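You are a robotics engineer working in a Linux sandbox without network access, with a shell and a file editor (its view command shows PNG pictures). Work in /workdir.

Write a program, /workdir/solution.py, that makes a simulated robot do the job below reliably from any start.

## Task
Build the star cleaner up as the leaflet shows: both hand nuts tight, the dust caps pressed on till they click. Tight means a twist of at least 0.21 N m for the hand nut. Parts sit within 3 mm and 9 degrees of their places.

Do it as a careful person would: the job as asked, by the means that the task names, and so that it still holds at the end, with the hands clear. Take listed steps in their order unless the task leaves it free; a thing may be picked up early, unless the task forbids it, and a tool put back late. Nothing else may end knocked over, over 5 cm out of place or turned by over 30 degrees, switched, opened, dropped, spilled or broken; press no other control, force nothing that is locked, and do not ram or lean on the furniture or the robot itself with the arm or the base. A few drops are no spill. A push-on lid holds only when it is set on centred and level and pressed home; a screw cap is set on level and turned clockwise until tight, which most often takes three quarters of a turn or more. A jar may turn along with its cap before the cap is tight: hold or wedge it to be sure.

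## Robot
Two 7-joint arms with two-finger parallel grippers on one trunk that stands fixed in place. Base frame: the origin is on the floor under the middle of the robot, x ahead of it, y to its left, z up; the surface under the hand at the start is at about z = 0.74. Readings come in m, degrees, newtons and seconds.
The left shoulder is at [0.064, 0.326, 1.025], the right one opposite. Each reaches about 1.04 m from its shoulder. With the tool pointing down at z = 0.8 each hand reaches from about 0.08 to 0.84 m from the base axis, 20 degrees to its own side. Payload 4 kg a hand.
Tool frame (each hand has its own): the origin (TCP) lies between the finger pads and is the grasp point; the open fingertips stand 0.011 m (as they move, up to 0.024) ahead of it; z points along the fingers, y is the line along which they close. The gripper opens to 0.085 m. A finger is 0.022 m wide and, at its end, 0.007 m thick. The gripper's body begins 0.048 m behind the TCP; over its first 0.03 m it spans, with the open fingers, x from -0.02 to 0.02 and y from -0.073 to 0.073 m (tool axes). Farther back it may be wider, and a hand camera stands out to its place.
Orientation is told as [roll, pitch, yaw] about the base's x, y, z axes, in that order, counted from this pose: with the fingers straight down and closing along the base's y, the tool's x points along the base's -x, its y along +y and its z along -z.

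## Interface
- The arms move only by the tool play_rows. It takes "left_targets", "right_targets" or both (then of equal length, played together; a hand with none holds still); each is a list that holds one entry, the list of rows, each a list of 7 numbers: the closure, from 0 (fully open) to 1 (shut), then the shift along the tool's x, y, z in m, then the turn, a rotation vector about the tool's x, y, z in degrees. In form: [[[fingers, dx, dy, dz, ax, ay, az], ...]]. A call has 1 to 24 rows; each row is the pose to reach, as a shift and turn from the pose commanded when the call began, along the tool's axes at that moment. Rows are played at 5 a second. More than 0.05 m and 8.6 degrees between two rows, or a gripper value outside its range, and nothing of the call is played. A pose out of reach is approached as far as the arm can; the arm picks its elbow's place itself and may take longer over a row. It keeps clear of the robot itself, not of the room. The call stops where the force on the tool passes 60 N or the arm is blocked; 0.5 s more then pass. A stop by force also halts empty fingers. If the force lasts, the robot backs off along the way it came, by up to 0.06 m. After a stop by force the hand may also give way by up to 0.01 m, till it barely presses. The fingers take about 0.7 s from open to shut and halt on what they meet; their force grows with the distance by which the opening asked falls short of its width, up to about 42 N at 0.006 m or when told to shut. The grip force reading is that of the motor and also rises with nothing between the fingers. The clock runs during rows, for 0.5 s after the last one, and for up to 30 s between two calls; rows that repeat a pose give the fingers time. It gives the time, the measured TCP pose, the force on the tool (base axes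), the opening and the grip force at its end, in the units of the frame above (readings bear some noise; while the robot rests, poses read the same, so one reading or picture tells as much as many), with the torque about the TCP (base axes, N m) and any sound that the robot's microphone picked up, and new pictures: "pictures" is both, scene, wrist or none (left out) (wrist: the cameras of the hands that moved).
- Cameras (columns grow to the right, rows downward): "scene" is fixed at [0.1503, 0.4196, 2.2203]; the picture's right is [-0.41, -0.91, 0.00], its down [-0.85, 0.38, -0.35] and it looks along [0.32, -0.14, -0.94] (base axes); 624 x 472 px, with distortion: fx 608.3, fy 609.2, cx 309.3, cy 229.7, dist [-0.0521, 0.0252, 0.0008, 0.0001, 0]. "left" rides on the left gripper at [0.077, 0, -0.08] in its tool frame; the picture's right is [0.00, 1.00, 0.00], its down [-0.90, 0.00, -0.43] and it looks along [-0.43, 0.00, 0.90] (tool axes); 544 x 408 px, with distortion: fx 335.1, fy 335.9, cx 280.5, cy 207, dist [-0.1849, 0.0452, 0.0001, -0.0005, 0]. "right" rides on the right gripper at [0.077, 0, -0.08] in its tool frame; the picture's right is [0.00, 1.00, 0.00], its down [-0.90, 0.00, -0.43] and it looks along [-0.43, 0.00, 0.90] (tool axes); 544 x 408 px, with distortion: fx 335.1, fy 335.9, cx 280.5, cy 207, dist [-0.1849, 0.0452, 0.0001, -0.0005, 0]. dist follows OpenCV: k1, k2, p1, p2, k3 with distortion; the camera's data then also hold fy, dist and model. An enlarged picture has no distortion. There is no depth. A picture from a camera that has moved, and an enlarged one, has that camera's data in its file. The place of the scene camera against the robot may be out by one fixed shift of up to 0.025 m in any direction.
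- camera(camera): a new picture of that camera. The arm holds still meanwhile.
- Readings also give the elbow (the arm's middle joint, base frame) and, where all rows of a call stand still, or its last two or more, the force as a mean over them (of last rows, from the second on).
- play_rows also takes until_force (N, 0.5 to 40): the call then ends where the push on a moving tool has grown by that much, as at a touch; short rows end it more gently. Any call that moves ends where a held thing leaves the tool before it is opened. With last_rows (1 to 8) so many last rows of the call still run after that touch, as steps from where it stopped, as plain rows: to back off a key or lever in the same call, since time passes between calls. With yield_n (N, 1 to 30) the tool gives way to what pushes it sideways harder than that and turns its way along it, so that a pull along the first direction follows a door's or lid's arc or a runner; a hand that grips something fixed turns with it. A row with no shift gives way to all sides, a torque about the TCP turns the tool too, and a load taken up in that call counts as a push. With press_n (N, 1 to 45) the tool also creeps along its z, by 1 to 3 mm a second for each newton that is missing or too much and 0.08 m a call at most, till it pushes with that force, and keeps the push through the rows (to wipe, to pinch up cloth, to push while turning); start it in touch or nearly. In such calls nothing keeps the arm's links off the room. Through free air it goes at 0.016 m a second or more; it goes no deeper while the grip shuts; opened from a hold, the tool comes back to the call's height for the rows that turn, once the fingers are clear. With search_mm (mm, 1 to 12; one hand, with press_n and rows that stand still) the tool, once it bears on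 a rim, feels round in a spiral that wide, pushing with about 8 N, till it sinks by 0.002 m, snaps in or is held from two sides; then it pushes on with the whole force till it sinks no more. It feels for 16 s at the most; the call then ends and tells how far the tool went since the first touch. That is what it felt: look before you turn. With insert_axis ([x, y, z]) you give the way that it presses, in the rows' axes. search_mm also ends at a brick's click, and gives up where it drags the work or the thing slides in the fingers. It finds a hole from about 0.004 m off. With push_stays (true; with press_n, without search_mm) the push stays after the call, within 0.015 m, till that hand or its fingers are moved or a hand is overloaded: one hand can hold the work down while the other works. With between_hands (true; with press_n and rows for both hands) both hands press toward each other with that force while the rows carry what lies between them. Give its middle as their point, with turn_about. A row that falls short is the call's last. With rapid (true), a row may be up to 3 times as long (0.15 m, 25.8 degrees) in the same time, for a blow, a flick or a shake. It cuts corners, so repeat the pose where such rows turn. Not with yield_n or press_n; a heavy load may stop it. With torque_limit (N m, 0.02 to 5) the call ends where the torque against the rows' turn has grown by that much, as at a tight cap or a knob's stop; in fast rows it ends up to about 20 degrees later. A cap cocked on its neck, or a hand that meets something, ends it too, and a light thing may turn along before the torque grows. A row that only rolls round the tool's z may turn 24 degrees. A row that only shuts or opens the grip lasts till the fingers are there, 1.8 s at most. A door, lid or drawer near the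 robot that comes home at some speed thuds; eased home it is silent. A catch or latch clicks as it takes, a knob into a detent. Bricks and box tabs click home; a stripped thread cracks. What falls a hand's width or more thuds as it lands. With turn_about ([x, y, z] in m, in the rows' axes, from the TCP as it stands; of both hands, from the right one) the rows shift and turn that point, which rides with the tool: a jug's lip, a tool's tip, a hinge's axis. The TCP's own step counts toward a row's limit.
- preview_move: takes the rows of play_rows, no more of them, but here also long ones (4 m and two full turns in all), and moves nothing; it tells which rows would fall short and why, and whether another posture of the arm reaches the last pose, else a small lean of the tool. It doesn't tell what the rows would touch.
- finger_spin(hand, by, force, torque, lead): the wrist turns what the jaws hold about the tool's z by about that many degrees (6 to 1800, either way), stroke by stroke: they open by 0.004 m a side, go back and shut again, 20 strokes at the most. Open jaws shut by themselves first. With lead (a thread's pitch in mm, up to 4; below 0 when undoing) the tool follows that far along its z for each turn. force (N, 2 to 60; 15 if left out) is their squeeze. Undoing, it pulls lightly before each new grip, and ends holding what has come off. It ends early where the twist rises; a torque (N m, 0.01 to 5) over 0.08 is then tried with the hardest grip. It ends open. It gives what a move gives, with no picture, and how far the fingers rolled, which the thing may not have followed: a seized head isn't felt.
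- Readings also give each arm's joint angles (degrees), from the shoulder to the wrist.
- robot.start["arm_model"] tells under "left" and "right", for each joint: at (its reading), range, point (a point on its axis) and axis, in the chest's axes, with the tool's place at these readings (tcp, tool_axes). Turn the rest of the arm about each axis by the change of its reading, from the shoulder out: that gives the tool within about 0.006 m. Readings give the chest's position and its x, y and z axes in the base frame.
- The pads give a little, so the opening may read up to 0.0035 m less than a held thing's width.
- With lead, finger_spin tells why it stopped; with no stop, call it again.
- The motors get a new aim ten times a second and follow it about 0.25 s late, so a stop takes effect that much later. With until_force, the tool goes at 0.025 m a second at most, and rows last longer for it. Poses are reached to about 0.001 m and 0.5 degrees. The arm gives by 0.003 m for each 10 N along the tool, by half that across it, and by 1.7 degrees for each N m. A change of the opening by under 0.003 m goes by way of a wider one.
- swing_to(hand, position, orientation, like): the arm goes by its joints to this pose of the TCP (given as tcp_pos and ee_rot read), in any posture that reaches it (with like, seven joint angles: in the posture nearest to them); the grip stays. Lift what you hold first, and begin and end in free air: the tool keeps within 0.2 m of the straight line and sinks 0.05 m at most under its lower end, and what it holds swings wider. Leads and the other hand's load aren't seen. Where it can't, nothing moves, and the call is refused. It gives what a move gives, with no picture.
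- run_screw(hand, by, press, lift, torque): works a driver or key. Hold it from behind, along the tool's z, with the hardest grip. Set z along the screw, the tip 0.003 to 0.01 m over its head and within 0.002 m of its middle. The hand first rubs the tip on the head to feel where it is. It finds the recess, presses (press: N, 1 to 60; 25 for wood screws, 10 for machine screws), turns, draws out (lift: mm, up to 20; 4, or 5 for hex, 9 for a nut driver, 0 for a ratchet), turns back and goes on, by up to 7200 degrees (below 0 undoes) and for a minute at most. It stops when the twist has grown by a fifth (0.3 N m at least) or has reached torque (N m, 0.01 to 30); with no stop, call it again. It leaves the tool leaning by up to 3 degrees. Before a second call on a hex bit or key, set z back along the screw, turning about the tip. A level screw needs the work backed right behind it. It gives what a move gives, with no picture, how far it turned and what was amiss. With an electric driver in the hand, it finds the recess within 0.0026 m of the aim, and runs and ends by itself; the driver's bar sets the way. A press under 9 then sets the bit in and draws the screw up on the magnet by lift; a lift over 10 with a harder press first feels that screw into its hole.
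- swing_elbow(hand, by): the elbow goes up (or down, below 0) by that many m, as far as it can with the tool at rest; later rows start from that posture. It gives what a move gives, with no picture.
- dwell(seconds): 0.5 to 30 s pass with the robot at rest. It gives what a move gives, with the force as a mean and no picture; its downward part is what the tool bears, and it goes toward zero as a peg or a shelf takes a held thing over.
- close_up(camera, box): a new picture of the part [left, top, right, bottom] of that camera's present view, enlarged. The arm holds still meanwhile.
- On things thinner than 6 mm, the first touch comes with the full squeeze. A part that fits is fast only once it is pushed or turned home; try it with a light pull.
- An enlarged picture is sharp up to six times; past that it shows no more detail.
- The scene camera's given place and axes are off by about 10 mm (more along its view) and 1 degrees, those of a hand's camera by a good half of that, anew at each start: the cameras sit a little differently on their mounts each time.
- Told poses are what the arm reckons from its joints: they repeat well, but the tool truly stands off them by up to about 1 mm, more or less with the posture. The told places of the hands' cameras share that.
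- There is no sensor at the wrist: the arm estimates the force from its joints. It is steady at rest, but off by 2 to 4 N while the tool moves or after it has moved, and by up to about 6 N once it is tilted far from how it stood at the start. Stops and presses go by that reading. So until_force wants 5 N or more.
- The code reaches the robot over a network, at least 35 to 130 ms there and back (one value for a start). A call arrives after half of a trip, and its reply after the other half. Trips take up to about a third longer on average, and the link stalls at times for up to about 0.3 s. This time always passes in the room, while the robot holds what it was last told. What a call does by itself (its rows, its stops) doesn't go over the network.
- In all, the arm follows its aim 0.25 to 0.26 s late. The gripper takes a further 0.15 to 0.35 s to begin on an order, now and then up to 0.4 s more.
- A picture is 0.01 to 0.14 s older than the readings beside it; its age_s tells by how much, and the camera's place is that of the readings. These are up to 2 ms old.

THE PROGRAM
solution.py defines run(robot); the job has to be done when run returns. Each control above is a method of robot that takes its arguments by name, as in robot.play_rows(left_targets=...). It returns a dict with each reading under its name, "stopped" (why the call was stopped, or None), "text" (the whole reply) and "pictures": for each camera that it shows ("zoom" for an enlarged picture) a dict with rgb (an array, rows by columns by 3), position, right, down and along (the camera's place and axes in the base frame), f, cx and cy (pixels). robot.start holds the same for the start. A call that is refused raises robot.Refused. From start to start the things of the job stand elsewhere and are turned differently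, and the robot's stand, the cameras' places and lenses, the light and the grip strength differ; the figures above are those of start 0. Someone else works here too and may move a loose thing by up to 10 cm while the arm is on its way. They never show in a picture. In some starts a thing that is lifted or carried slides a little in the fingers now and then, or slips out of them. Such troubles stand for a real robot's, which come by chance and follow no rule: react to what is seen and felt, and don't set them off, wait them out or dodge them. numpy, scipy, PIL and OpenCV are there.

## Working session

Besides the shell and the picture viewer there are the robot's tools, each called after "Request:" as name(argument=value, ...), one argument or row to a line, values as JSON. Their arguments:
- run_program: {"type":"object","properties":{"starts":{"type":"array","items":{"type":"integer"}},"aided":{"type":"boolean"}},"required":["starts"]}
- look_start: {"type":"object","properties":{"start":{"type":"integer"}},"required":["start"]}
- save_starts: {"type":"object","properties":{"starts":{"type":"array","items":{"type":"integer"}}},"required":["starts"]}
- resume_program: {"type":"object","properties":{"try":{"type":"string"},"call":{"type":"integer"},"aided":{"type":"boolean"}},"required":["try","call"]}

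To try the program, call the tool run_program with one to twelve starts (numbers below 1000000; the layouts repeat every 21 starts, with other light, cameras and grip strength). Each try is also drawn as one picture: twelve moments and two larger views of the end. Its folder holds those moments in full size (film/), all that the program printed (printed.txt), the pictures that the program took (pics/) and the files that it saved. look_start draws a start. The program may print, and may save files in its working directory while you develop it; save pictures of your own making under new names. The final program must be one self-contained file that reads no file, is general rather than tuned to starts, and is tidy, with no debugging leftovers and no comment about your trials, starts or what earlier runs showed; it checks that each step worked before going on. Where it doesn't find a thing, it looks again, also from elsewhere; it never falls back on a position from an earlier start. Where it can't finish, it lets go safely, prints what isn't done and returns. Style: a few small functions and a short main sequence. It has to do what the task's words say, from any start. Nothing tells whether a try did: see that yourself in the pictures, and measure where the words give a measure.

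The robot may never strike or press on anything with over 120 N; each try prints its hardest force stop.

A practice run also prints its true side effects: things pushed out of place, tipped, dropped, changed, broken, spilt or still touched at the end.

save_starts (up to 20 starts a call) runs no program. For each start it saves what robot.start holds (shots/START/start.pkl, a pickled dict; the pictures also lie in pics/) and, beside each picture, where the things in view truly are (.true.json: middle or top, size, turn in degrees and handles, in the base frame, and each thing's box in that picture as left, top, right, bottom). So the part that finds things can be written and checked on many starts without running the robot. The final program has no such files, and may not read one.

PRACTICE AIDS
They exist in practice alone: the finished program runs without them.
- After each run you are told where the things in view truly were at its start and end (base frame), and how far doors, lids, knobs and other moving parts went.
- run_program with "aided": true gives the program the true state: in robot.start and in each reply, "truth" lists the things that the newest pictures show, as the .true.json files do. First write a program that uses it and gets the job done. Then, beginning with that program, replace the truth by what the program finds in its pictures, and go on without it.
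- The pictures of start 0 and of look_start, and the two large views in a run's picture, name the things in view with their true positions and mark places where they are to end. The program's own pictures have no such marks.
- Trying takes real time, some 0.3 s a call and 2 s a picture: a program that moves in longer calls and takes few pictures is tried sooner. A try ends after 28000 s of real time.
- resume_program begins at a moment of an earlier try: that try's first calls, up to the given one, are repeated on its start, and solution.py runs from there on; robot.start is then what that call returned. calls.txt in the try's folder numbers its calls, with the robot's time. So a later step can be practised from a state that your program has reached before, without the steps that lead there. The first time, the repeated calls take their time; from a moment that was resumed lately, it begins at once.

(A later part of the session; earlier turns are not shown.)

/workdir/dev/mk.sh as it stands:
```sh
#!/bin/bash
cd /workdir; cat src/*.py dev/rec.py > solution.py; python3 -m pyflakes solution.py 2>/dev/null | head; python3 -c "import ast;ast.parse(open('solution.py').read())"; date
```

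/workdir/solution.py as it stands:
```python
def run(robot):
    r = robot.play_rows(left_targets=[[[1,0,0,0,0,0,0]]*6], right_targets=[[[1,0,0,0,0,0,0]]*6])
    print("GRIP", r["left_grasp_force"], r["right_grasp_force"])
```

Request:
run_program(
  starts=[129,147,148,149,150,151,152,153,154,155,156,157],
)

```text
start 129: the program ran to its end; ended at 3 s after 1 calls; force stops 0; side effects: none; picture: runs/034_start129/film.png
truly, at the start (base frame, m): orange star wheel middle [0.49, 0.161, 0.747], turned -18.0 degrees; spacer ring middle [0.567, -0.18, 0.747], turned 56.0 degrees; blue star wheel middle [0.581, -0.419, 0.747], turned 66.0 degrees; spacer ring middle [0.706, 0.104, 0.747], turned 136.0 degrees; orange star wheel middle [0.451, 0.005, 0.747], turned -82.0 degrees; spacer ring middle [0.773, -0.08, 0.747], turned 25.0 degrees; blue star wheel middle [0.333, -0.269, 0.747], turned -110.0 degrees; spacer ring middle [0.397, -0.146, 0.747], turned -116.0 degrees; orange star wheel middle [0.605, 0.328, 0.747], turned 172.0 degrees; spacer ring middle [0.549, -0.12, 0.747], turned 17.0 degrees; blue star wheel middle [0.718, -0.352, 0.747], turned 36.0 degrees; spacer ring middle [0.538, 0.052, 0.747], turned -52.0 degrees; bridge bar middle [0.792, 0.253, 0.746], turned -50.0 degrees; hand nut middle [0.592, -0.064, 0.749], turned 135.0 degrees; dust cap middle [0.687, -0.482, 0.749], turned 66.0 degrees; hand nut middle [0.794, -0.492, 0.749], turned -170.0 degrees
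truly, at the end (base frame, m): orange star wheel middle [0.49, 0.161, 0.747], turned -18.0 degrees; spacer ring middle [0.567, -0.18, 0.747], turned 56.0 degrees; blue star wheel middle [0.581, -0.419, 0.747], turned 66.0 degrees; spacer ring middle [0.706, 0.104, 0.747], turned 136.0 degrees; orange star wheel middle [0.451, 0.005, 0.747], turned -82.0 degrees; spacer ring middle [0.773, -0.08, 0.747], turned 25.0 degrees; blue star wheel middle [0.333, -0.269, 0.747], turned -110.0 degrees; spacer ring middle [0.397, -0.146, 0.747], turned -116.0 degrees; orange star wheel middle [0.605, 0.328, 0.747], turned 172.0 degrees; spacer ring middle [0.549, -0.12, 0.747], turned 17.0 degrees; blue star wheel middle [0.718, -0.352, 0.747], turned 36.0 degrees; spacer ring middle [0.538, 0.052, 0.747], turned -52.0 degrees; bridge bar middle [0.792, 0.253, 0.746], turned -50.0 degrees; hand nut middle [0.592, -0.064, 0.749], turned 135.0 degrees; dust cap middle [0.687, -0.482, 0.749], turned 66.0 degrees; hand nut middle [0.794, -0.492, 0.749], turned -170.0 degrees
GRIP 18.6 18.9

start 147: the program ran to its end; ended at 3 s after 1 calls; force stops 0; side effects: none; picture: runs/034_start147/film.png
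truly, at the start (base frame, m): orange star wheel middle [0.463, 0.073, 0.747], turned 159.0 degrees; spacer ring middle [0.635, -0.112, 0.747], turned 141.0 degrees; blue star wheel middle [0.704, -0.299, 0.747], turned 157.0 degrees; spacer ring middle [0.496, 0.249, 0.747], turned 98.0 degrees; orange star wheel middle [0.628, 0.305, 0.747], turned 17.0 degrees; spacer ring middle [0.412, 0.192, 0.747], turned 22.0 degrees; blue star wheel middle [0.741, -0.084, 0.747], turned 23.0 degrees; spacer ring middle [0.575, 0.024, 0.747], turned -41.0 degrees; orange star wheel middle [0.566, 0.496, 0.747], turned 8.0 degrees; spacer ring middle [0.738, -0.189, 0.747], turned -17.0 degrees; blue star wheel middle [0.57, -0.341, 0.747], turned -158.0 degrees; spacer ring middle [0.527, -0.031, 0.747], turned 83.0 degrees; bridge bar middle [0.797, 0.485, 0.746], turned -89.0 degrees; hand nut middle [0.748, 0.024, 0.749], turned -96.0 degrees; dust cap middle [0.676, -0.192, 0.749], turned -104.0 degrees; hand nut middle [0.593, -0.216, 0.749], turned 67.0 degrees
truly, at the end (base frame, m): orange star wheel middle [0.463, 0.073, 0.747], turned 159.0 degrees; spacer ring middle [0.635, -0.112, 0.747], turned 141.0 degrees; blue star wheel middle [0.704, -0.299, 0.747], turned 157.0 degrees; spacer ring middle [0.496, 0.249, 0.747], turned 98.0 degrees; orange star wheel middle [0.628, 0.305, 0.747], turned 17.0 degrees; spacer ring middle [0.412, 0.192, 0.747], turned 22.0 degrees; blue star wheel middle [0.741, -0.084, 0.747], turned 23.0 degrees; spacer ring middle [0.575, 0.024, 0.747], turned -41.0 degrees; orange star wheel middle [0.566, 0.496, 0.747], turned 8.0 degrees; spacer ring middle [0.738, -0.189, 0.747], turned -17.0 degrees; blue star wheel middle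 [0.57, -0.341, 0.747], turned -158.0 degrees; spacer ring middle [0.527, -0.031, 0.747], turned 83.0 degrees; bridge bar middle [0.797, 0.485, 0.746], turned -89.0 degrees; hand nut middle [0.748, 0.024, 0.749], turned -96.0 degrees; dust cap middle [0.676, -0.192, 0.749], turned -104.0 degrees; hand nut middle [0.593, -0.216, 0.749], turned 67.0 degrees
GRIP 20.1 26.3

start 148: the program ran to its end; ended at 3 s after 1 calls; force stops 0; side effects: none; picture: runs/034_start148/film.png
truly, at the start (base frame, m): orange star wheel middle [0.442, 0.197, 0.747], turned -92.0 degrees; spacer ring middle [0.553, 0.089, 0.747], turned -42.0 degrees; blue star wheel middle [0.421, -0.107, 0.747], turned -66.0 degrees; spacer ring middle [0.787, -0.047, 0.747], turned -108.0 degrees; orange star wheel middle [0.608, 0.192, 0.747], turned -51.0 degrees; spacer ring middle [0.518, -0.075, 0.747], turned -161.0 degrees; blue star wheel middle [0.571, -0.226, 0.747], turned -56.0 degrees; spacer ring middle [0.573, 0.028, 0.747], turned 55.0 degrees; orange star wheel middle [0.636, 0.327, 0.747], turned 67.0 degrees; spacer ring middle [0.409, 0.04, 0.747], turned -34.0 degrees; blue star wheel middle [0.7, -0.307, 0.747], turned -11.0 degrees; spacer ring middle [0.453, -0.274, 0.747], turned 53.0 degrees; bridge bar middle [0.882, 0.324, 0.746], turned 109.0 degrees; hand nut middle [0.768, -0.168, 0.749], turned -58.0 degrees; dust cap middle [0.792, -0.346, 0.749], turned 20.0 degrees; hand nut middle [0.519, -0.367, 0.749], turned -99.0 degrees
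truly, at the end (base frame, m): orange star wheel middle [0.442, 0.197, 0.747], turned -92.0 degrees; spacer ring middle [0.553, 0.089, 0.747], turned -42.0 degrees; blue star wheel middle [0.421, -0.107, 0.747], turned -66.0 degrees; spacer ring middle [0.787, -0.047, 0.747], turned -108.0 degrees; orange star wheel middle [0.608, 0.192, 0.747], turned -51.0 degrees; spacer ring middle [0.518, -0.075, 0.747], turned -161.0 degrees; blue star wheel middle [0.571, -0.226, 0.747], turned -56.0 degrees; spacer ring middle [0.573, 0.028, 0.747], turned 55.0 degrees; orange star wheel middle [0.636, 0.327, 0.747], turned 67.0 degrees; spacer ring middle [0.409, 0.04, 0.747], turned -34.0 degrees; blue star wheel middle [0.7, -0.307, 0.747], turned -11.0 degrees; spacer ring middle [0.453, -0.274, 0.747], turned 53.0 degrees; bridge bar middle [0.882, 0.324, 0.746], turned 109.0 degrees; hand nut middle [0.768, -0.168, 0.749], turned -58.0 degrees; dust cap middle [0.792, -0.346, 0.749], turned 20.0 degrees; hand nut middle [0.519, -0.367, 0.749], turned -99.0 degrees
GRIP 18.2 16.5

start 149: the program ran to its end; ended at 3 s after 1 calls; force stops 0; side effects: none; picture: runs/034_start149/film.png
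truly, at the start (base frame, m): orange star wheel middle [0.538, 0.097, 0.747], turned 0.0 degrees; spacer ring middle [0.536, -0.014, 0.747], turned -36.0 degrees; blue star wheel middle [0.509, -0.286, 0.747], turned 99.0 degrees; spacer ring middle [0.413, -0.011, 0.747], turned 123.0 degrees; orange star wheel middle [0.384, 0.079, 0.747], turned 103.0 degrees; spacer ring middle [0.368, 0.217, 0.747], turned -37.0 degrees; blue star wheel middle [0.634, -0.22, 0.747], turned -4.0 degrees; spacer ring middle [0.408, -0.115, 0.747], turned -137.0 degrees; orange star wheel middle [0.549, 0.264, 0.747], turned 1.0 degrees; spacer ring middle [0.728, -0.214, 0.747], turned 141.0 degrees; blue star wheel middle [0.65, -0.499, 0.747], turned 163.0 degrees; spacer ring middle [0.782, 0.023, 0.747], turned -72.0 degrees; bridge bar middle [0.789, 0.374, 0.746], turned -114.0 degrees; hand nut middle [0.863, -0.325, 0.749], turned -48.0 degrees; dust cap middle [0.776, -0.504, 0.749], turned 114.0 degrees; hand nut middle [0.628, -0.311, 0.749], turned -140.0 degrees
truly, at the end (base frame, m): orange star wheel middle [0.538, 0.097, 0.747], turned 0.0 degrees; spacer ring middle [0.536, -0.014, 0.747], turned -36.0 degrees; blue star wheel middle [0.509, -0.286, 0.747], turned 99.0 degrees; spacer ring middle [0.413, -0.011, 0.747], turned 123.0 degrees; orange star wheel middle [0.384, 0.079, 0.747], turned 103.0 degrees; spacer ring middle [0.368, 0.217, 0.747], turned -37.0 degrees; blue star wheel middle [0.634, -0.22, 0.747], turned -4.0 degrees; spacer ring middle [0.408, -0.115, 0.747], turned -137.0 degrees; orange star wheel middle [0.549, 0.264, 0.747], turned 1.0 degrees; spacer ring middle [0.728, -0.214, 0.747], turned 141.0 degrees; blue star wheel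 middle [0.65, -0.499, 0.747], turned 163.0 degrees; spacer ring middle [0.782, 0.023, 0.747], turned -72.0 degrees; bridge bar middle [0.789, 0.374, 0.746], turned -114.0 degrees; hand nut middle [0.863, -0.325, 0.749], turned -48.0 degrees; dust cap middle [0.776, -0.504, 0.749], turned 114.0 degrees; hand nut middle [0.628, -0.311, 0.749], turned -140.0 degrees
GRIP 21.9 22.8

start 150: the program ran to its end; ended at 3 s after 1 calls; force stops 0; side effects: none; picture: runs/034_start150/film.png
truly, at the start (base frame, m): orange star wheel middle [0.49, 0.161, 0.747], turned -18.0 degrees; spacer ring middle [0.567, -0.18, 0.747], turned 56.0 degrees; blue star wheel middle [0.581, -0.419, 0.747], turned 66.0 degrees; spacer ring middle [0.706, 0.104, 0.747], turned 136.0 degrees; orange star wheel middle [0.451, 0.005, 0.747], turned -82.0 degrees; spacer ring middle [0.773, -0.08, 0.747], turned 25.0 degrees; blue star wheel middle [0.333, -0.269, 0.747], turned -110.0 degrees; spacer ring middle [0.397, -0.146, 0.747], turned -116.0 degrees; orange star wheel middle [0.605, 0.328, 0.747], turned 172.0 degrees; spacer ring middle [0.549, -0.12, 0.747], turned 17.0 degrees; blue star wheel middle [0.718, -0.352, 0.747], turned 36.0 degrees; spacer ring middle [0.538, 0.052, 0.747], turned -52.0 degrees; bridge bar middle [0.792, 0.253, 0.746], turned -50.0 degrees; hand nut middle [0.592, -0.064, 0.749], turned 135.0 degrees; dust cap middle [0.687, -0.482, 0.749], turned 66.0 degrees; hand nut middle [0.794, -0.492, 0.749], turned -170.0 degrees
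truly, at the end (base frame, m): orange star wheel middle [0.49, 0.161, 0.747], turned -18.0 degrees; spacer ring middle [0.567, -0.18, 0.747], turned 56.0 degrees; blue star wheel middle [0.581, -0.419, 0.747], turned 66.0 degrees; spacer ring middle [0.706, 0.104, 0.747], turned 136.0 degrees; orange star wheel middle [0.451, 0.005, 0.747], turned -82.0 degrees; spacer ring middle [0.773, -0.08, 0.747], turned 25.0 degrees; blue star wheel middle [0.333, -0.269, 0.747], turned -110.0 degrees; spacer ring middle [0.397, -0.146, 0.747], turned -116.0 degrees; orange star wheel middle [0.605, 0.328, 0.747], turned 172.0 degrees; spacer ring middle [0.549, -0.12, 0.747], turned 17.0 degrees; blue star wheel middle [0.718, -0.352, 0.747], turned 36.0 degrees; spacer ring middle [0.538, 0.052, 0.747], turned -52.0 degrees; bridge bar middle [0.792, 0.253, 0.746], turned -50.0 degrees; hand nut middle [0.592, -0.064, 0.749], turned 135.0 degrees; dust cap middle [0.687, -0.482, 0.749], turned 66.0 degrees; hand nut middle [0.794, -0.492, 0.749], turned -170.0 degrees
GRIP 25.9 25.5

start 151: the program ran to its end; ended at 3 s after 1 calls; force stops 0; side effects: none; picture: runs/034_start151/film.png
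truly, at the start (base frame, m): orange star wheel middle [0.506, 0.405, 0.747], turned -103.0 degrees; spacer ring middle [0.517, 0.096, 0.747], turned 129.0 degrees; blue star wheel middle [0.448, -0.116, 0.747], turned 27.0 degrees; spacer ring middle [0.587, 0.207, 0.747], turned -24.0 degrees; orange star wheel middle [0.897, 0.374, 0.747], turned -64.0 degrees; spacer ring middle [0.614, 0.277, 0.747], turned 101.0 degrees; blue star wheel middle [0.602, -0.155, 0.747], turned 99.0 degrees; spacer ring middle [0.722, 0.254, 0.747], turned -129.0 degrees; orange star wheel middle [0.484, 0.195, 0.747], turned -174.0 degrees; spacer ring middle [0.415, 0.039, 0.747], turned -92.0 degrees; blue star wheel middle [0.597, -0.285, 0.747], turned 18.0 degrees; spacer ring middle [0.546, -0.039, 0.747], turned -139.0 degrees; bridge bar middle [0.717, 0.404, 0.746], turned -114.0 degrees; hand nut middle [0.494, -0.239, 0.749], turned -97.0 degrees; dust cap middle [0.853, -0.205, 0.749], turned -77.0 degrees; hand nut middle [0.857, -0.305, 0.749], turned 164.0 degrees
truly, at the end (base frame, m): orange star wheel middle [0.506, 0.405, 0.747], turned -103.0 degrees; spacer ring middle [0.517, 0.096, 0.747], turned 129.0 degrees; blue star wheel middle [0.448, -0.116, 0.747], turned 27.0 degrees; spacer ring middle [0.587, 0.207, 0.747], turned -24.0 degrees; orange star wheel middle [0.897, 0.374, 0.747], turned -64.0 degrees; spacer ring middle [0.614, 0.277, 0.747], turned 101.0 degrees; blue star wheel middle [0.602, -0.155, 0.747], turned 99.0 degrees; spacer ring middle [0.722, 0.254, 0.747], turned -129.0 degrees; orange star wheel middle [0.484, 0.195, 0.747], turned -174.0 degrees; spacer ring middle [0.415, 0.039, 0.747], turned -92.0 degrees; blue star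 wheel middle [0.597, -0.285, 0.747], turned 18.0 degrees; spacer ring middle [0.546, -0.039, 0.747], turned -139.0 degrees; bridge bar middle [0.717, 0.404, 0.746], turned -114.0 degrees; hand nut middle [0.494, -0.239, 0.749], turned -97.0 degrees; dust cap middle [0.853, -0.205, 0.749], turned -77.0 degrees; hand nut middle [0.857, -0.305, 0.749], turned 164.0 degrees
GRIP 15.3 23.3

start 152: the program ran to its end; ended at 3 s after 1 calls; force stops 0; side effects: none; picture: runs/034_start152/film.png
truly, at the start (base frame, m): orange star wheel middle [0.511, 0.49, 0.747], turned 89.0 degrees; spacer ring middle [0.505, 0.252, 0.747], turned -102.0 degrees; blue star wheel middle [0.41, 0.048, 0.747], turned -158.0 degrees; spacer ring middle [0.438, 0.377, 0.747], turned 51.0 degrees; orange star wheel middle [0.68, 0.462, 0.747], turned -73.0 degrees; spacer ring middle [0.597, -0.066, 0.747], turned -121.0 degrees; blue star wheel middle [0.544, 0.138, 0.747], turned -74.0 degrees; spacer ring middle [0.564, 0.251, 0.747], turned -22.0 degrees; orange star wheel middle [0.58, 0.699, 0.747], turned 55.0 degrees; spacer ring middle [0.765, 0.309, 0.747], turned 142.0 degrees; blue star wheel middle [0.637, -0.187, 0.747], turned -21.0 degrees; spacer ring middle [0.544, 0.405, 0.747], turned -60.0 degrees; bridge bar middle [0.788, 0.627, 0.746], turned -3.0 degrees; hand nut middle [0.687, 0.008, 0.749], turned -124.0 degrees; dust cap middle [0.761, -0.116, 0.749], turned -50.0 degrees; hand nut middle [0.76, 0.147, 0.749], turned -171.0 degrees
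truly, at the end (base frame, m): orange star wheel middle [0.511, 0.49, 0.747], turned 89.0 degrees; spacer ring middle [0.505, 0.252, 0.747], turned -102.0 degrees; blue star wheel middle [0.41, 0.048, 0.747], turned -158.0 degrees; spacer ring middle [0.438, 0.377, 0.747], turned 51.0 degrees; orange star wheel middle [0.68, 0.462, 0.747], turned -73.0 degrees; spacer ring middle [0.597, -0.066, 0.747], turned -121.0 degrees; blue star wheel middle [0.544, 0.138, 0.747], turned -74.0 degrees; spacer ring middle [0.564, 0.251, 0.747], turned -22.0 degrees; orange star wheel middle [0.58, 0.699, 0.747], turned 55.0 degrees; spacer ring middle [0.765, 0.309, 0.747], turned 142.0 degrees; blue star wheel middle [0.637, -0.187, 0.747], turned -21.0 degrees; spacer ring middle [0.544, 0.405, 0.747], turned -60.0 degrees; bridge bar middle [0.788, 0.627, 0.746], turned -3.0 degrees; hand nut middle [0.687, 0.008, 0.749], turned -124.0 degrees; dust cap middle [0.761, -0.116, 0.749], turned -50.0 degrees; hand nut middle [0.76, 0.147, 0.749], turned -171.0 degrees
GRIP 21.9 23.9

start 153: the program ran to its end; ended at 3 s after 1 calls; force stops 0; side effects: none; picture: runs/034_start153/film.png
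truly, at the start (base frame, m): orange star wheel middle [0.506, 0.109, 0.747], turned -165.0 degrees; spacer ring middle [0.557, -0.262, 0.747], turned 119.0 degrees; blue star wheel middle [0.541, -0.08, 0.747], turned 141.0 degrees; spacer ring middle [0.622, 0.175, 0.747], turned -20.0 degrees; orange star wheel middle [0.641, 0.062, 0.747], turned 107.0 degrees; spacer ring middle [0.527, -0.183, 0.747], turned 62.0 degrees; blue star wheel middle [0.648, -0.334, 0.747], turned 170.0 degrees; spacer ring middle [0.785, -0.262, 0.747], turned 151.0 degrees; orange star wheel middle [0.58, 0.275, 0.747], turned -31.0 degrees; spacer ring middle [0.774, -0.105, 0.747], turned -130.0 degrees; blue star wheel middle [0.328, -0.31, 0.747], turned 69.0 degrees; spacer ring middle [0.399, 0.029, 0.747], turned -30.0 degrees; bridge bar middle [0.762, 0.137, 0.746], turned 77.0 degrees; hand nut middle [0.629, -0.484, 0.749], turned -8.0 degrees; dust cap middle [0.66, -0.539, 0.749], turned -168.0 degrees; hand nut middle [0.742, -0.395, 0.749], turned 140.0 degrees
truly, at the end (base frame, m): orange star wheel middle [0.506, 0.109, 0.747], turned -165.0 degrees; spacer ring middle [0.557, -0.262, 0.747], turned 119.0 degrees; blue star wheel middle [0.541, -0.08, 0.747], turned 141.0 degrees; spacer ring middle [0.622, 0.175, 0.747], turned -20.0 degrees; orange star wheel middle [0.641, 0.062, 0.747], turned 107.0 degrees; spacer ring middle [0.527, -0.183, 0.747], turned 62.0 degrees; blue star wheel middle [0.648, -0.334, 0.747], turned 170.0 degrees; spacer ring middle [0.785, -0.262, 0.747], turned 151.0 degrees; orange star wheel middle [0.58, 0.275, 0.747], turned -31.0 degrees; spacer ring middle [0.774, -0.105, 0.747], turned -130.0 degrees; blue star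 wheel middle [0.328, -0.31, 0.747], turned 69.0 degrees; spacer ring middle [0.399, 0.029, 0.747], turned -30.0 degrees; bridge bar middle [0.762, 0.137, 0.746], turned 77.0 degrees; hand nut middle [0.629, -0.484, 0.749], turned -8.0 degrees; dust cap middle [0.66, -0.539, 0.749], turned -168.0 degrees; hand nut middle [0.742, -0.395, 0.749], turned 140.0 degrees
GRIP 28.5 30.4

start 154: the program ran to its end; ended at 3 s after 1 calls; force stops 0; side effects: none; picture: runs/034_start154/film.png
truly, at the start (base frame, m): orange star wheel middle [0.517, 0.132, 0.747], turned -102.0 degrees; spacer ring middle [0.427, 0.034, 0.747], turned 131.0 degrees; blue star wheel middle [0.355, -0.269, 0.747], turned 147.0 degrees; spacer ring middle [0.513, -0.101, 0.747], turned -40.0 degrees; orange star wheel middle [0.662, 0.116, 0.747], turned -20.0 degrees; spacer ring middle [0.511, -0.042, 0.747], turned 43.0 degrees; blue star wheel middle [0.611, -0.295, 0.747], turned 44.0 degrees; spacer ring middle [0.584, -0.117, 0.747], turned -54.0 degrees; orange star wheel middle [0.532, 0.339, 0.747], turned 88.0 degrees; spacer ring middle [0.428, -0.025, 0.747], turned -176.0 degrees; blue star wheel middle [0.524, -0.489, 0.747], turned -10.0 degrees; spacer ring middle [0.771, -0.02, 0.747], turned -34.0 degrees; bridge bar middle [0.722, 0.305, 0.746], turned 111.0 degrees; hand nut middle [0.719, -0.548, 0.749], turned -163.0 degrees; dust cap middle [0.78, -0.162, 0.749], turned -42.0 degrees; hand nut middle [0.747, -0.312, 0.749], turned 2.0 degrees
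truly, at the end (base frame, m): orange star wheel middle [0.517, 0.132, 0.747], turned -102.0 degrees; spacer ring middle [0.427, 0.034, 0.747], turned 131.0 degrees; blue star wheel middle [0.355, -0.269, 0.747], turned 147.0 degrees; spacer ring middle [0.513, -0.101, 0.747], turned -40.0 degrees; orange star wheel middle [0.662, 0.116, 0.747], turned -20.0 degrees; spacer ring middle [0.511, -0.042, 0.747], turned 43.0 degrees; blue star wheel middle [0.611, -0.295, 0.747], turned 44.0 degrees; spacer ring middle [0.584, -0.117, 0.747], turned -54.0 degrees; orange star wheel middle [0.532, 0.339, 0.747], turned 88.0 degrees; spacer ring middle [0.428, -0.025, 0.747], turned -176.0 degrees; blue star wheel middle [0.524, -0.489, 0.747], turned -10.0 degrees; spacer ring middle [0.771, -0.02, 0.747], turned -34.0 degrees; bridge bar middle [0.722, 0.305, 0.746], turned 111.0 degrees; hand nut middle [0.719, -0.548, 0.749], turned -163.0 degrees; dust cap middle [0.78, -0.162, 0.749], turned -42.0 degrees; hand nut middle [0.747, -0.312, 0.749], turned 2.0 degrees
GRIP 34.7 24.1

start 155: the program ran to its end; ended at 3 s after 1 calls; force stops 0; side effects: none; picture: runs/034_start155/film.png
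truly, at the start (base frame, m): orange star wheel middle [0.491, 0.17, 0.747], turned -78.0 degrees; spacer ring middle [0.387, -0.182, 0.747], turned -145.0 degrees; blue star wheel middle [0.502, -0.392, 0.747], turned 150.0 degrees; spacer ring middle [0.381, -0.097, 0.747], turned 20.0 degrees; orange star wheel middle [0.639, 0.282, 0.747], turned -152.0 degrees; spacer ring middle [0.512, -0.09, 0.747], turned 172.0 degrees; blue star wheel middle [0.674, -0.261, 0.747], turned -59.0 degrees; spacer ring middle [0.579, -0.201, 0.747], turned -67.0 degrees; orange star wheel middle [0.517, 0.331, 0.747], turned 85.0 degrees; spacer ring middle [0.454, -0.045, 0.747], turned -133.0 degrees; blue star wheel middle [0.645, -0.411, 0.747], turned 83.0 degrees; spacer ring middle [0.585, 0.105, 0.747], turned -27.0 degrees; bridge bar middle [0.767, 0.297, 0.746], turned -89.0 degrees; hand nut middle [0.56, 0.005, 0.749], turned -80.0 degrees; dust cap middle [0.774, -0.243, 0.749], turned -90.0 degrees; hand nut middle [0.913, -0.315, 0.749], turned -85.0 degrees
truly, at the end (base frame, m): orange star wheel middle [0.491, 0.17, 0.747], turned -78.0 degrees; spacer ring middle [0.387, -0.182, 0.747], turned -145.0 degrees; blue star wheel middle [0.502, -0.392, 0.747], turned 150.0 degrees; spacer ring middle [0.381, -0.097, 0.747], turned 20.0 degrees; orange star wheel middle [0.639, 0.282, 0.747], turned -152.0 degrees; spacer ring middle [0.512, -0.09, 0.747], turned 172.0 degrees; blue star wheel middle [0.674, -0.261, 0.747], turned -59.0 degrees; spacer ring middle [0.579, -0.201, 0.747], turned -67.0 degrees; orange star wheel middle [0.517, 0.331, 0.747], turned 85.0 degrees; spacer ring middle [0.454, -0.045, 0.747], turned -133.0 degrees; blue star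 wheel middle [0.645, -0.411, 0.747], turned 83.0 degrees; spacer ring middle [0.585, 0.105, 0.747], turned -27.0 degrees; bridge bar middle [0.767, 0.297, 0.746], turned -89.0 degrees; hand nut middle [0.56, 0.005, 0.749], turned -80.0 degrees; dust cap middle [0.774, -0.243, 0.749], turned -90.0 degrees; hand nut middle [0.913, -0.315, 0.749], turned -85.0 degrees
GRIP 15.8 16.1

start 156: the program ran to its end; ended at 3 s after 1 calls; force stops 0; side effects: none; picture: runs/034_start156/film.png
truly, at the start (base frame, m): orange star wheel middle [0.532, 0.169, 0.747], turned -90.0 degrees; spacer ring middle [0.772, 0.003, 0.747], turned 143.0 degrees; blue star wheel middle [0.554, -0.186, 0.747], turned -23.0 degrees; spacer ring middle [0.557, 0.019, 0.747], turned -140.0 degrees; orange star wheel middle [0.709, 0.123, 0.747], turned -33.0 degrees; spacer ring middle [0.559, -0.098, 0.747], turned 180.0 degrees; blue star wheel middle [0.714, -0.267, 0.747], turned 90.0 degrees; spacer ring middle [0.342, 0.119, 0.747], turned -45.0 degrees; orange star wheel middle [0.465, 0.288, 0.747], turned -110.0 degrees; spacer ring middle [0.429, -0.097, 0.747], turned -49.0 degrees; blue star wheel middle [0.503, -0.507, 0.747], turned -1.0 degrees; spacer ring middle [0.49, -0.034, 0.747], turned -82.0 degrees; bridge bar middle [0.9, 0.286, 0.746], turned -104.0 degrees; hand nut middle [0.69, -0.377, 0.749], turned 34.0 degrees; dust cap middle [0.751, -0.124, 0.749], turned 28.0 degrees; hand nut middle [0.627, -0.458, 0.749], turned 174.0 degrees
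truly, at the end (base frame, m): orange star wheel middle [0.532, 0.169, 0.747], turned -90.0 degrees; spacer ring middle [0.772, 0.003, 0.747], turned 143.0 degrees; blue star wheel middle [0.554, -0.186, 0.747], turned -23.0 degrees; spacer ring middle [0.557, 0.019, 0.747], turned -140.0 degrees; orange star wheel middle [0.709, 0.123, 0.747], turned -33.0 degrees; spacer ring middle [0.559, -0.098, 0.747], turned 180.0 degrees; blue star wheel middle [0.714, -0.267, 0.747], turned 90.0 degrees; spacer ring middle [0.342, 0.119, 0.747], turned -45.0 degrees; orange star wheel middle [0.465, 0.288, 0.747], turned -110.0 degrees; spacer ring middle [0.429, -0.097, 0.747], turned -49.0 degrees; blue star wheel middle [0.503, -0.507, 0.747], turned -1.0 degrees; spacer ring middle [0.49, -0.034, 0.747], turned -82.0 degrees; bridge bar middle [0.9, 0.286, 0.746], turned -104.0 degrees; hand nut middle [0.69, -0.377, 0.749], turned 34.0 degrees; dust cap middle [0.751, -0.124, 0.749], turned 28.0 degrees; hand nut middle [0.627, -0.458, 0.749], turned 174.0 degrees
GRIP 33.3 34.3

start 157: the program ran to its end; ended at 3 s after 1 calls; force stops 0; side effects: none; picture: runs/034_start157/film.png
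truly, at the start (base frame, m): orange star wheel middle [0.451, 0.007, 0.747], turned 177.0 degrees; spacer ring middle [0.567, 0.055, 0.747], turned -16.0 degrees; blue star wheel middle [0.547, -0.329, 0.747], turned -97.0 degrees; spacer ring middle [0.423, -0.173, 0.747], turned -139.0 degrees; orange star wheel middle [0.575, 0.142, 0.747], turned 2.0 degrees; spacer ring middle [0.536, -0.015, 0.747], turned 65.0 degrees; blue star wheel middle [0.549, -0.195, 0.747], turned -176.0 degrees; spacer ring middle [0.544, -0.426, 0.747], turned -172.0 degrees; orange star wheel middle [0.677, 0.261, 0.747], turned 75.0 degrees; spacer ring middle [0.572, -0.069, 0.747], turned 163.0 degrees; blue star wheel middle [0.626, -0.526, 0.747], turned -50.0 degrees; spacer ring middle [0.459, -0.305, 0.747], turned 98.0 degrees; bridge bar middle [0.812, 0.339, 0.746], turned 72.0 degrees; hand nut middle [0.83, -0.281, 0.749], turned -24.0 degrees; dust cap middle [0.669, -0.245, 0.749], turned -131.0 degrees; hand nut middle [0.708, -0.347, 0.749], turned 138.0 degrees
truly, at the end (base frame, m): orange star wheel middle [0.451, 0.007, 0.747], turned 177.0 degrees; spacer ring middle [0.567, 0.055, 0.747], turned -16.0 degrees; blue star wheel middle [0.547, -0.329, 0.747], turned -97.0 degrees; spacer ring middle [0.423, -0.173, 0.747], turned -139.0 degrees; orange star wheel middle [0.575, 0.142, 0.747], turned 2.0 degrees; spacer ring middle [0.536, -0.015, 0.747], turned 65.0 degrees; blue star wheel middle [0.549, -0.195, 0.747], turned -176.0 degrees; spacer ring middle [0.544, -0.426, 0.747], turned -172.0 degrees; orange star wheel middle [0.677, 0.261, 0.747], turned 75.0 degrees; spacer ring middle [0.572, -0.069, 0.747], turned 163.0 degrees; blue star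 wheel middle [0.626, -0.526, 0.747], turned -50.0 degrees; spacer ring middle [0.459, -0.305, 0.747], turned 98.0 degrees; bridge bar middle [0.812, 0.339, 0.746], turned 72.0 degrees; hand nut middle [0.83, -0.281, 0.749], turned -24.0 degrees; dust cap middle [0.669, -0.245, 0.749], turned -131.0 degrees; hand nut middle [0.708, -0.347, 0.749], turned 138.0 degrees
GRIP 29.6 33.3
```

```bash
cd /workdir; ls runs/031_start129 | grep -v view | head; dev/mk.sh
```

```text
calls.txt
film
film.png
log.txt
pics
printed.txt
solution.py
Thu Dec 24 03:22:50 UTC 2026
```

Request:
run_program(
  starts=[129,147,148,151,155,149],
)

```text
start 129: the program ran to its end; ended at 1229 s after 421 calls; force stops 0; side effects: none; picture: runs/035_start129/film.png
truly, at the start (base frame, m): orange star wheel middle [0.49, 0.161, 0.747], turned -18.0 degrees; spacer ring middle [0.567, -0.18, 0.747], turned 56.0 degrees; blue star wheel middle [0.581, -0.419, 0.747], turned 66.0 degrees; spacer ring middle [0.706, 0.104, 0.747], turned 136.0 degrees; orange star wheel middle [0.451, 0.005, 0.747], turned -82.0 degrees; spacer ring middle [0.773, -0.08, 0.747], turned 25.0 degrees; blue star wheel middle [0.333, -0.269, 0.747], turned -110.0 degrees; spacer ring middle [0.397, -0.146, 0.747], turned -116.0 degrees; orange star wheel middle [0.605, 0.328, 0.747], turned 172.0 degrees; spacer ring middle [0.549, -0.12, 0.747], turned 17.0 degrees; blue star wheel middle [0.718, -0.352, 0.747], turned 36.0 degrees; spacer ring middle [0.538, 0.052, 0.747], turned -52.0 degrees; bridge bar middle [0.792, 0.253, 0.746], turned -50.0 degrees; hand nut middle [0.592, -0.064, 0.749], turned 135.0 degrees; dust cap middle [0.687, -0.482, 0.749], turned 66.0 degrees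; hand nut middle [0.794, -0.492, 0.749], turned -170.0 degrees
truly, at the end (base frame, m): orange star wheel middle [0.674, -0.036, 0.815], turned 30.0 degrees; blue star wheel middle [0.674, -0.103, 0.801], turned 150.0 degrees; orange star wheel middle [0.674, -0.037, 0.787], turned -30.0 degrees; blue star wheel middle [0.674, -0.102, 0.857], turned -30.0 degrees; orange star wheel middle [0.674, -0.036, 0.843], turned -150.0 degrees; blue star wheel middle [0.674, -0.103, 0.829], turned 150.0 degrees; bridge bar middle [0.674, -0.07, 0.872], turned 90.0 degrees; hand nut middle [0.674, -0.17, 0.887], turned 80.0 degrees; dust cap middle [0.674, -0.037, 0.887], turned 170.0 degrees; hand nut middle [0.674, 0.03, 0.887], turned 122.0 degrees; dust cap middle [0.674, -0.103, 0.887], turned -17.0 degrees
The star cleaner is built.

start 147: the program ran to its end; ended at 1340 s after 476 calls; force stops 0; side effects: none; picture: runs/035_start147/film.png
truly, at the start (base frame, m): orange star wheel middle [0.463, 0.073, 0.747], turned 159.0 degrees; spacer ring middle [0.635, -0.112, 0.747], turned 141.0 degrees; blue star wheel middle [0.704, -0.299, 0.747], turned 157.0 degrees; spacer ring middle [0.496, 0.249, 0.747], turned 98.0 degrees; orange star wheel middle [0.628, 0.305, 0.747], turned 17.0 degrees; spacer ring middle [0.412, 0.192, 0.747], turned 22.0 degrees; blue star wheel middle [0.741, -0.084, 0.747], turned 23.0 degrees; spacer ring middle [0.575, 0.024, 0.747], turned -41.0 degrees; orange star wheel middle [0.566, 0.496, 0.747], turned 8.0 degrees; spacer ring middle [0.738, -0.189, 0.747], turned -17.0 degrees; blue star wheel middle [0.57, -0.341, 0.747], turned -158.0 degrees; spacer ring middle [0.527, -0.031, 0.747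], turned 83.0 degrees; bridge bar middle [0.797, 0.485, 0.746], turned -89.0 degrees; hand nut middle [0.748, 0.024, 0.749], turned -96.0 degrees; dust cap middle [0.676, -0.192, 0.749], turned -104.0 degrees; hand nut middle [0.593, -0.216, 0.749], turned 67.0 degrees
truly, at the end (base frame, m): orange star wheel middle [0.674, 0.113, 0.843], turned 91.0 degrees; blue star wheel middle [0.674, 0.047, 0.829], turned 150.0 degrees; orange star wheel middle [0.674, 0.113, 0.815], turned -90.0 degrees; blue star wheel middle [0.674, 0.047, 0.857], turned 30.0 degrees; orange star wheel middle [0.674, 0.113, 0.787], turned -90.0 degrees; spacer ring middle [0.674, 0.113, 0.857], turned -49.0 degrees; blue star wheel middle [0.674, 0.047, 0.801], turned 150.0 degrees; bridge bar middle [0.675, 0.08, 0.872], turned 90.0 degrees; hand nut middle [0.674, 0.18, 0.887], turned 36.0 degrees; dust cap middle [0.674, 0.113, 0.887], turned -142.0 degrees; hand nut middle [0.674, -0.02, 0.887], turned 127.0 degrees; dust cap middle [0.674, 0.047, 0.887], turned 110.0 degrees
The star cleaner is built.

start 148: the program ran to its end; ended at 1248 s after 429 calls; force stops 0; side effects: none; picture: runs/035_start148/film.png
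truly, at the start (base frame, m): orange star wheel middle [0.442, 0.197, 0.747], turned -92.0 degrees; spacer ring middle [0.553, 0.089, 0.747], turned -42.0 degrees; blue star wheel middle [0.421, -0.107, 0.747], turned -66.0 degrees; spacer ring middle [0.787, -0.047, 0.747], turned -108.0 degrees; orange star wheel middle [0.608, 0.192, 0.747], turned -51.0 degrees; spacer ring middle [0.518, -0.075, 0.747], turned -161.0 degrees; blue star wheel middle [0.571, -0.226, 0.747], turned -56.0 degrees; spacer ring middle [0.573, 0.028, 0.747], turned 55.0 degrees; orange star wheel middle [0.636, 0.327, 0.747], turned 67.0 degrees; spacer ring middle [0.409, 0.04, 0.747], turned -34.0 degrees; blue star wheel middle [0.7, -0.307, 0.747], turned -11.0 degrees; spacer ring middle [0.453, -0.274, 0.747], turned 53.0 degrees; bridge bar middle [0.882, 0.324, 0.746], turned 109.0 degrees; hand nut middle [0.768, -0.168, 0.749], turned -58.0 degrees; dust cap middle [0.792, -0.346, 0.749], turned 20.0 degrees; hand nut middle [0.519, -0.367, 0.749], turned -99.0 degrees
truly, at the end (base frame, m): orange star wheel middle [0.674, 0.014, 0.815], turned -149.0 degrees; blue star wheel middle [0.674, -0.053, 0.857], turned -30.0 degrees; orange star wheel middle [0.674, 0.013, 0.843], turned -150.0 degrees; blue star wheel middle [0.674, -0.053, 0.829], turned 30.0 degrees; orange star wheel middle [0.674, 0.013, 0.787], turned -30.0 degrees; blue star wheel middle [0.674, -0.053, 0.801], turned 90.0 degrees; bridge bar middle [0.674, -0.02, 0.872], turned -90.0 degrees; hand nut middle [0.674, 0.08, 0.887], turned -99.0 degrees; dust cap middle [0.674, 0.013, 0.887], turned -7.0 degrees; hand nut middle [0.674, -0.12, 0.887], turned -56.0 degrees; dust cap middle [0.674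, -0.053, 0.887], turned 73.0 degrees
The star cleaner is built.

start 151: the program ran to its end; ended at 1263 s after 453 calls; force stops 0; side effects: none; picture: runs/035_start151/film.png
truly, at the start (base frame, m): orange star wheel middle [0.506, 0.405, 0.747], turned -103.0 degrees; spacer ring middle [0.517, 0.096, 0.747], turned 129.0 degrees; blue star wheel middle [0.448, -0.116, 0.747], turned 27.0 degrees; spacer ring middle [0.587, 0.207, 0.747], turned -24.0 degrees; orange star wheel middle [0.897, 0.374, 0.747], turned -64.0 degrees; spacer ring middle [0.614, 0.277, 0.747], turned 101.0 degrees; blue star wheel middle [0.602, -0.155, 0.747], turned 99.0 degrees; spacer ring middle [0.722, 0.254, 0.747], turned -129.0 degrees; orange star wheel middle [0.484, 0.195, 0.747], turned -174.0 degrees; spacer ring middle [0.415, 0.039, 0.747], turned -92.0 degrees; blue star wheel middle [0.597, -0.285, 0.747], turned 18.0 degrees; spacer ring middle [0.546, -0.039, 0.747], turned -139.0 degrees; bridge bar middle [0.717, 0.404, 0.746], turned -114.0 degrees; hand nut middle [0.494, -0.239, 0.749], turned -97.0 degrees; dust cap middle [0.853, -0.205, 0.749], turned -77.0 degrees; hand nut middle [0.857, -0.305, 0.749], turned 164.0 degrees
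truly, at the end (base frame, m): orange star wheel middle [0.674, 0.113, 0.787], turned 150.0 degrees; blue star wheel middle [0.674, 0.047, 0.801], turned -30.0 degrees; orange star wheel middle [0.674, 0.113, 0.843], turned -150.0 degrees; blue star wheel middle [0.674, 0.047, 0.829], turned 30.0 degrees; orange star wheel middle [0.674, 0.113, 0.815], turned 90.0 degrees; blue star wheel middle [0.674, 0.047, 0.857], turned -30.0 degrees; spacer ring middle [0.674, 0.113, 0.857], turned 159.0 degrees; bridge bar middle [0.674, 0.08, 0.872], turned 90.0 degrees; hand nut middle [0.674, 0.18, 0.887], turned -150.0 degrees; dust cap middle [0.674, 0.047, 0.887], turned -138.0 degrees; hand nut middle [0.674, -0.02, 0.887], turned -102.0 degrees; dust cap middle [0.674, 0.113, 0.887], turned -120.0 degrees
The star cleaner is built.

start 155: the program ran to its end; ended at 1291 s after 437 calls; force stops 0; side effects: none; picture: runs/035_start155/film.png
truly, at the start (base frame, m): orange star wheel middle [0.491, 0.17, 0.747], turned -78.0 degrees; spacer ring middle [0.387, -0.182, 0.747], turned -145.0 degrees; blue star wheel middle [0.502, -0.392, 0.747], turned 150.0 degrees; spacer ring middle [0.381, -0.097, 0.747], turned 20.0 degrees; orange star wheel middle [0.639, 0.282, 0.747], turned -152.0 degrees; spacer ring middle [0.512, -0.09, 0.747], turned 172.0 degrees; blue star wheel middle [0.674, -0.261, 0.747], turned -59.0 degrees; spacer ring middle [0.579, -0.201, 0.747], turned -67.0 degrees; orange star wheel middle [0.517, 0.331, 0.747], turned 85.0 degrees; spacer ring middle [0.454, -0.045, 0.747], turned -133.0 degrees; blue star wheel middle [0.645, -0.411, 0.747], turned 83.0 degrees; spacer ring middle [0.585, 0.105,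 0.747], turned -27.0 degrees; bridge bar middle [0.767, 0.297, 0.746], turned -89.0 degrees; hand nut middle [0.56, 0.005, 0.749], turned -80.0 degrees; dust cap middle [0.774, -0.243, 0.749], turned -90.0 degrees; hand nut middle [0.913, -0.315, 0.749], turned -85.0 degrees
truly, at the end (base frame, m): orange star wheel middle [0.674, 0.013, 0.843], turned -150.0 degrees; blue star wheel middle [0.674, -0.053, 0.829], turned -90.0 degrees; orange star wheel middle [0.674, 0.013, 0.815], turned 150.0 degrees; blue star wheel middle [0.674, -0.053, 0.857], turned 30.0 degrees; orange star wheel middle [0.674, 0.013, 0.787], turned -30.0 degrees; blue star wheel middle [0.674, -0.053, 0.801], turned -149.0 degrees; bridge bar middle [0.674, -0.019, 0.872], turned 90.0 degrees; hand nut middle [0.674, 0.08, 0.887], turned -146.0 degrees; dust cap middle [0.674, 0.013, 0.887], turned -86.0 degrees; hand nut middle [0.674, -0.12, 0.887], turned -9.0 degrees; dust cap middle [0.674, -0.053, 0.887], turned -161.0 degrees
The star cleaner is built.

start 149: the program ran to its end; ended at 1295 s after 447 calls; force stops 0; side effects: none; picture: runs/035_start149/film.png
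truly, at the start (base frame, m): orange star wheel middle [0.538, 0.097, 0.747], turned 0.0 degrees; spacer ring middle [0.536, -0.014, 0.747], turned -36.0 degrees; blue star wheel middle [0.509, -0.286, 0.747], turned 99.0 degrees; spacer ring middle [0.413, -0.011, 0.747], turned 123.0 degrees; orange star wheel middle [0.384, 0.079, 0.747], turned 103.0 degrees; spacer ring middle [0.368, 0.217, 0.747], turned -37.0 degrees; blue star wheel middle [0.634, -0.22, 0.747], turned -4.0 degrees; spacer ring middle [0.408, -0.115, 0.747], turned -137.0 degrees; orange star wheel middle [0.549, 0.264, 0.747], turned 1.0 degrees; spacer ring middle [0.728, -0.214, 0.747], turned 141.0 degrees; blue star wheel middle [0.65, -0.499, 0.747], turned 163.0 degrees; spacer ring middle [0.782, 0.023, 0.747], turned -72.0 degrees; bridge bar middle [0.789, 0.374, 0.746], turned -114.0 degrees; hand nut middle [0.863, -0.325, 0.749], turned -48.0 degrees; dust cap middle [0.776, -0.504, 0.749], turned 114.0 degrees; hand nut middle [0.628, -0.311, 0.749], turned -140.0 degrees
truly, at the end (base frame, m): orange star wheel middle [0.674, 0.013, 0.815], turned -90.0 degrees; blue star wheel middle [0.674, -0.053, 0.829], turned -150.0 degrees; orange star wheel middle [0.674, 0.013, 0.843], turned 29.0 degrees; blue star wheel middle [0.674, -0.053, 0.857], turned 89.0 degrees; orange star wheel middle [0.674, 0.013, 0.787], turned -89.0 degrees; blue star wheel middle [0.674, -0.053, 0.801], turned -90.0 degrees; bridge bar middle [0.674, -0.02, 0.872], turned -90.0 degrees; hand nut middle [0.674, -0.12, 0.887], turned -10.0 degrees; dust cap middle [0.674, -0.053, 0.887], turned -137.0 degrees; hand nut middle [0.674, 0.08, 0.887], turned 167.0 degrees; dust cap middle [0.674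, 0.013, 0.887], turned 56.0 degrees
The star cleaner is built.
```

```bash
cd /workdir; grep -h "Setback" runs/031_*/log.txt runs/035_*/log.txt | cut -c8-100 | sort | uniq -c; for s in 148 151 155; do echo == $s; grep "finger_spin\|torque_limit" runs/035_start$s/log.txt | cut -c1-150; done; grep "Setback\|> recover\|set_right \|> drag" runs/031_start128/log.txt | cut -c1-160
```

```text
      2 Setback: the blue star wheel slipped out of the fingers.
      1 Setback: the bridge bar slipped out of the fingers.
      2 Setback: the dust cap slipped out of the fingers.
      1 Setback: the fingers did not close on the hand nut.
      4 Setback: the fingers did not close on the spacer ring.
      2 Setback: the hand nut slipped out of the fingers.
      1 Setback: the orange star wheel slipped out of the fingers.
      1 Setback: the spacer ring slipped out of the fingers.
      1 Setback: there is no room to take the hand nut.
== 148
 792.8   finger_spin ['fingers rolled: 820.0', 'strokes: 6'] [0.6747 0.0796 0.9106]
 853.3   finger_spin ['fingers rolled: 720.0', 'strokes: 5'] [0.6738 0.0796 0.9089]
 920.6   finger_spin ['fingers rolled: 651.0', 'strokes: 6', 'stopped: the twist at the wrist rose to the torque asked for'] [0.6735 0.0807 0.9077]
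 927.7   play left False {'torque_limit': 0.5} ['stopped in row 4 (left hand): the torque grew by the amount asked; the commanded pose is now the meas
1019.1   finger_spin ['fingers rolled: 950.0', 'strokes: 6'] [ 0.6739 -0.1199  0.9101]
1092.8   finger_spin ['fingers rolled: 910.0', 'strokes: 6'] [ 0.6746 -0.1195  0.9078]
1134.5   finger_spin ['fingers rolled: 335.0', 'strokes: 4', 'stopped: the twist at the wrist rose to the torque asked for'] [ 0.6743 -0.1209  0.9081]
1146.6   play right False {'torque_limit': 0.5} ['stopped in row 3 (right hand): the torque grew by the amount asked; the commanded pose is now the me
== 151
 705.7   finger_spin ['fingers rolled: 820.0', 'strokes: 6'] [0.6739 0.18   0.9096]
 766.8   finger_spin ['fingers rolled: 720.0', 'strokes: 5'] [0.6739 0.1802 0.9083]
 834.8   finger_spin ['fingers rolled: 644.0', 'strokes: 6', 'stopped: the twist at the wrist rose to the torque asked for'] [0.6741 0.1803 0.908 ]
 843.1   play left False {'torque_limit': 0.5} ['stopped in row 5 (left hand): the torque grew by the amount asked; the commanded pose is now the meas
 988.8   finger_spin ['fingers rolled: 940.0', 'strokes: 6'] [ 0.6739 -0.0203  0.9086]
1061.9   finger_spin ['fingers rolled: 900.0', 'strokes: 6'] [ 0.6744 -0.0196  0.9091]
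1103.9   finger_spin ['fingers rolled: 336.0', 'strokes: 4', 'stopped: the twist at the wrist rose to the torque asked for'] [ 0.6737 -0.019   0.907 ]
1115.6   play right False {'torque_limit': 0.5} ['stopped in row 3 (right hand): the torque grew by the amount asked; the commanded pose is now the me
== 155
 767.3   finger_spin ['fingers rolled: 820.0', 'strokes: 6'] [0.673  0.0796 0.9103]
 828.4   finger_spin ['fingers rolled: 720.0', 'strokes: 5'] [0.6728 0.0796 0.9089]
 904.4   finger_spin ['fingers rolled: 650.0', 'strokes: 7', 'stopped: the twist at the wrist rose to the torque asked for'] [0.673  0.0796 0.9073]
1028.6   finger_spin ['fingers rolled: 960.0', 'strokes: 6'] [ 0.673  -0.1205  0.9099]
1089.4   finger_spin ['fingers rolled: 720.0', 'strokes: 5'] [ 0.6732 -0.1202  0.9084]
1151.6   finger_spin ['fingers rolled: 522.0', 'strokes: 6', 'stopped: the twist at the wrist rose to the torque asked for'] [ 0.6729 -0.1185  0.9076]
 255.9 Setback: the spacer ring slipped out of the fingers.
 255.9 > recover  spacer ring [ 0.7019 -0.1304  0.9437  0.    ]
 592.9 Setback: the blue star wheel slipped out of the fingers.
 592.9 > recover  blue star wheel [ 0.6599 -0.3331  0.8078  0.    ]
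 772.0 Setback: the blue star wheel slipped out of the fingers.
 772.0 > recover  blue star wheel [ 0.5703 -0.2007  0.8121  0.    ]
1380.1 Setback: the hand nut slipped out of the fingers.
1380.1 > recover  hand nut [ 0.6751 -0.119   0.9374  0.    ]
1409.3 Setback: there is no room to take the hand nut.
1409.3 > recover  hand nut [ 0.7022 -0.176   0.74   40.9376]
1729.3 Setback: the dust cap slipped out of the fingers.
1729.3 > recover  dust cap [ 0.7768 -0.5039  0.8031  0.    ]
1743.3 > set_right  dust cap tilt 90[0.7834, -0.4891, 0.7403, 231.36] q0.95
1769.8 < set_right [  0.76    -0.3997   0.74   144.3139]
1782.5 > set_right  dust cap tilt 90[0.7602, -0.399, 0.74, 143.4] q0.96
1817.8 < set_right [  0.76    -0.2997   0.74   182.4787]
```

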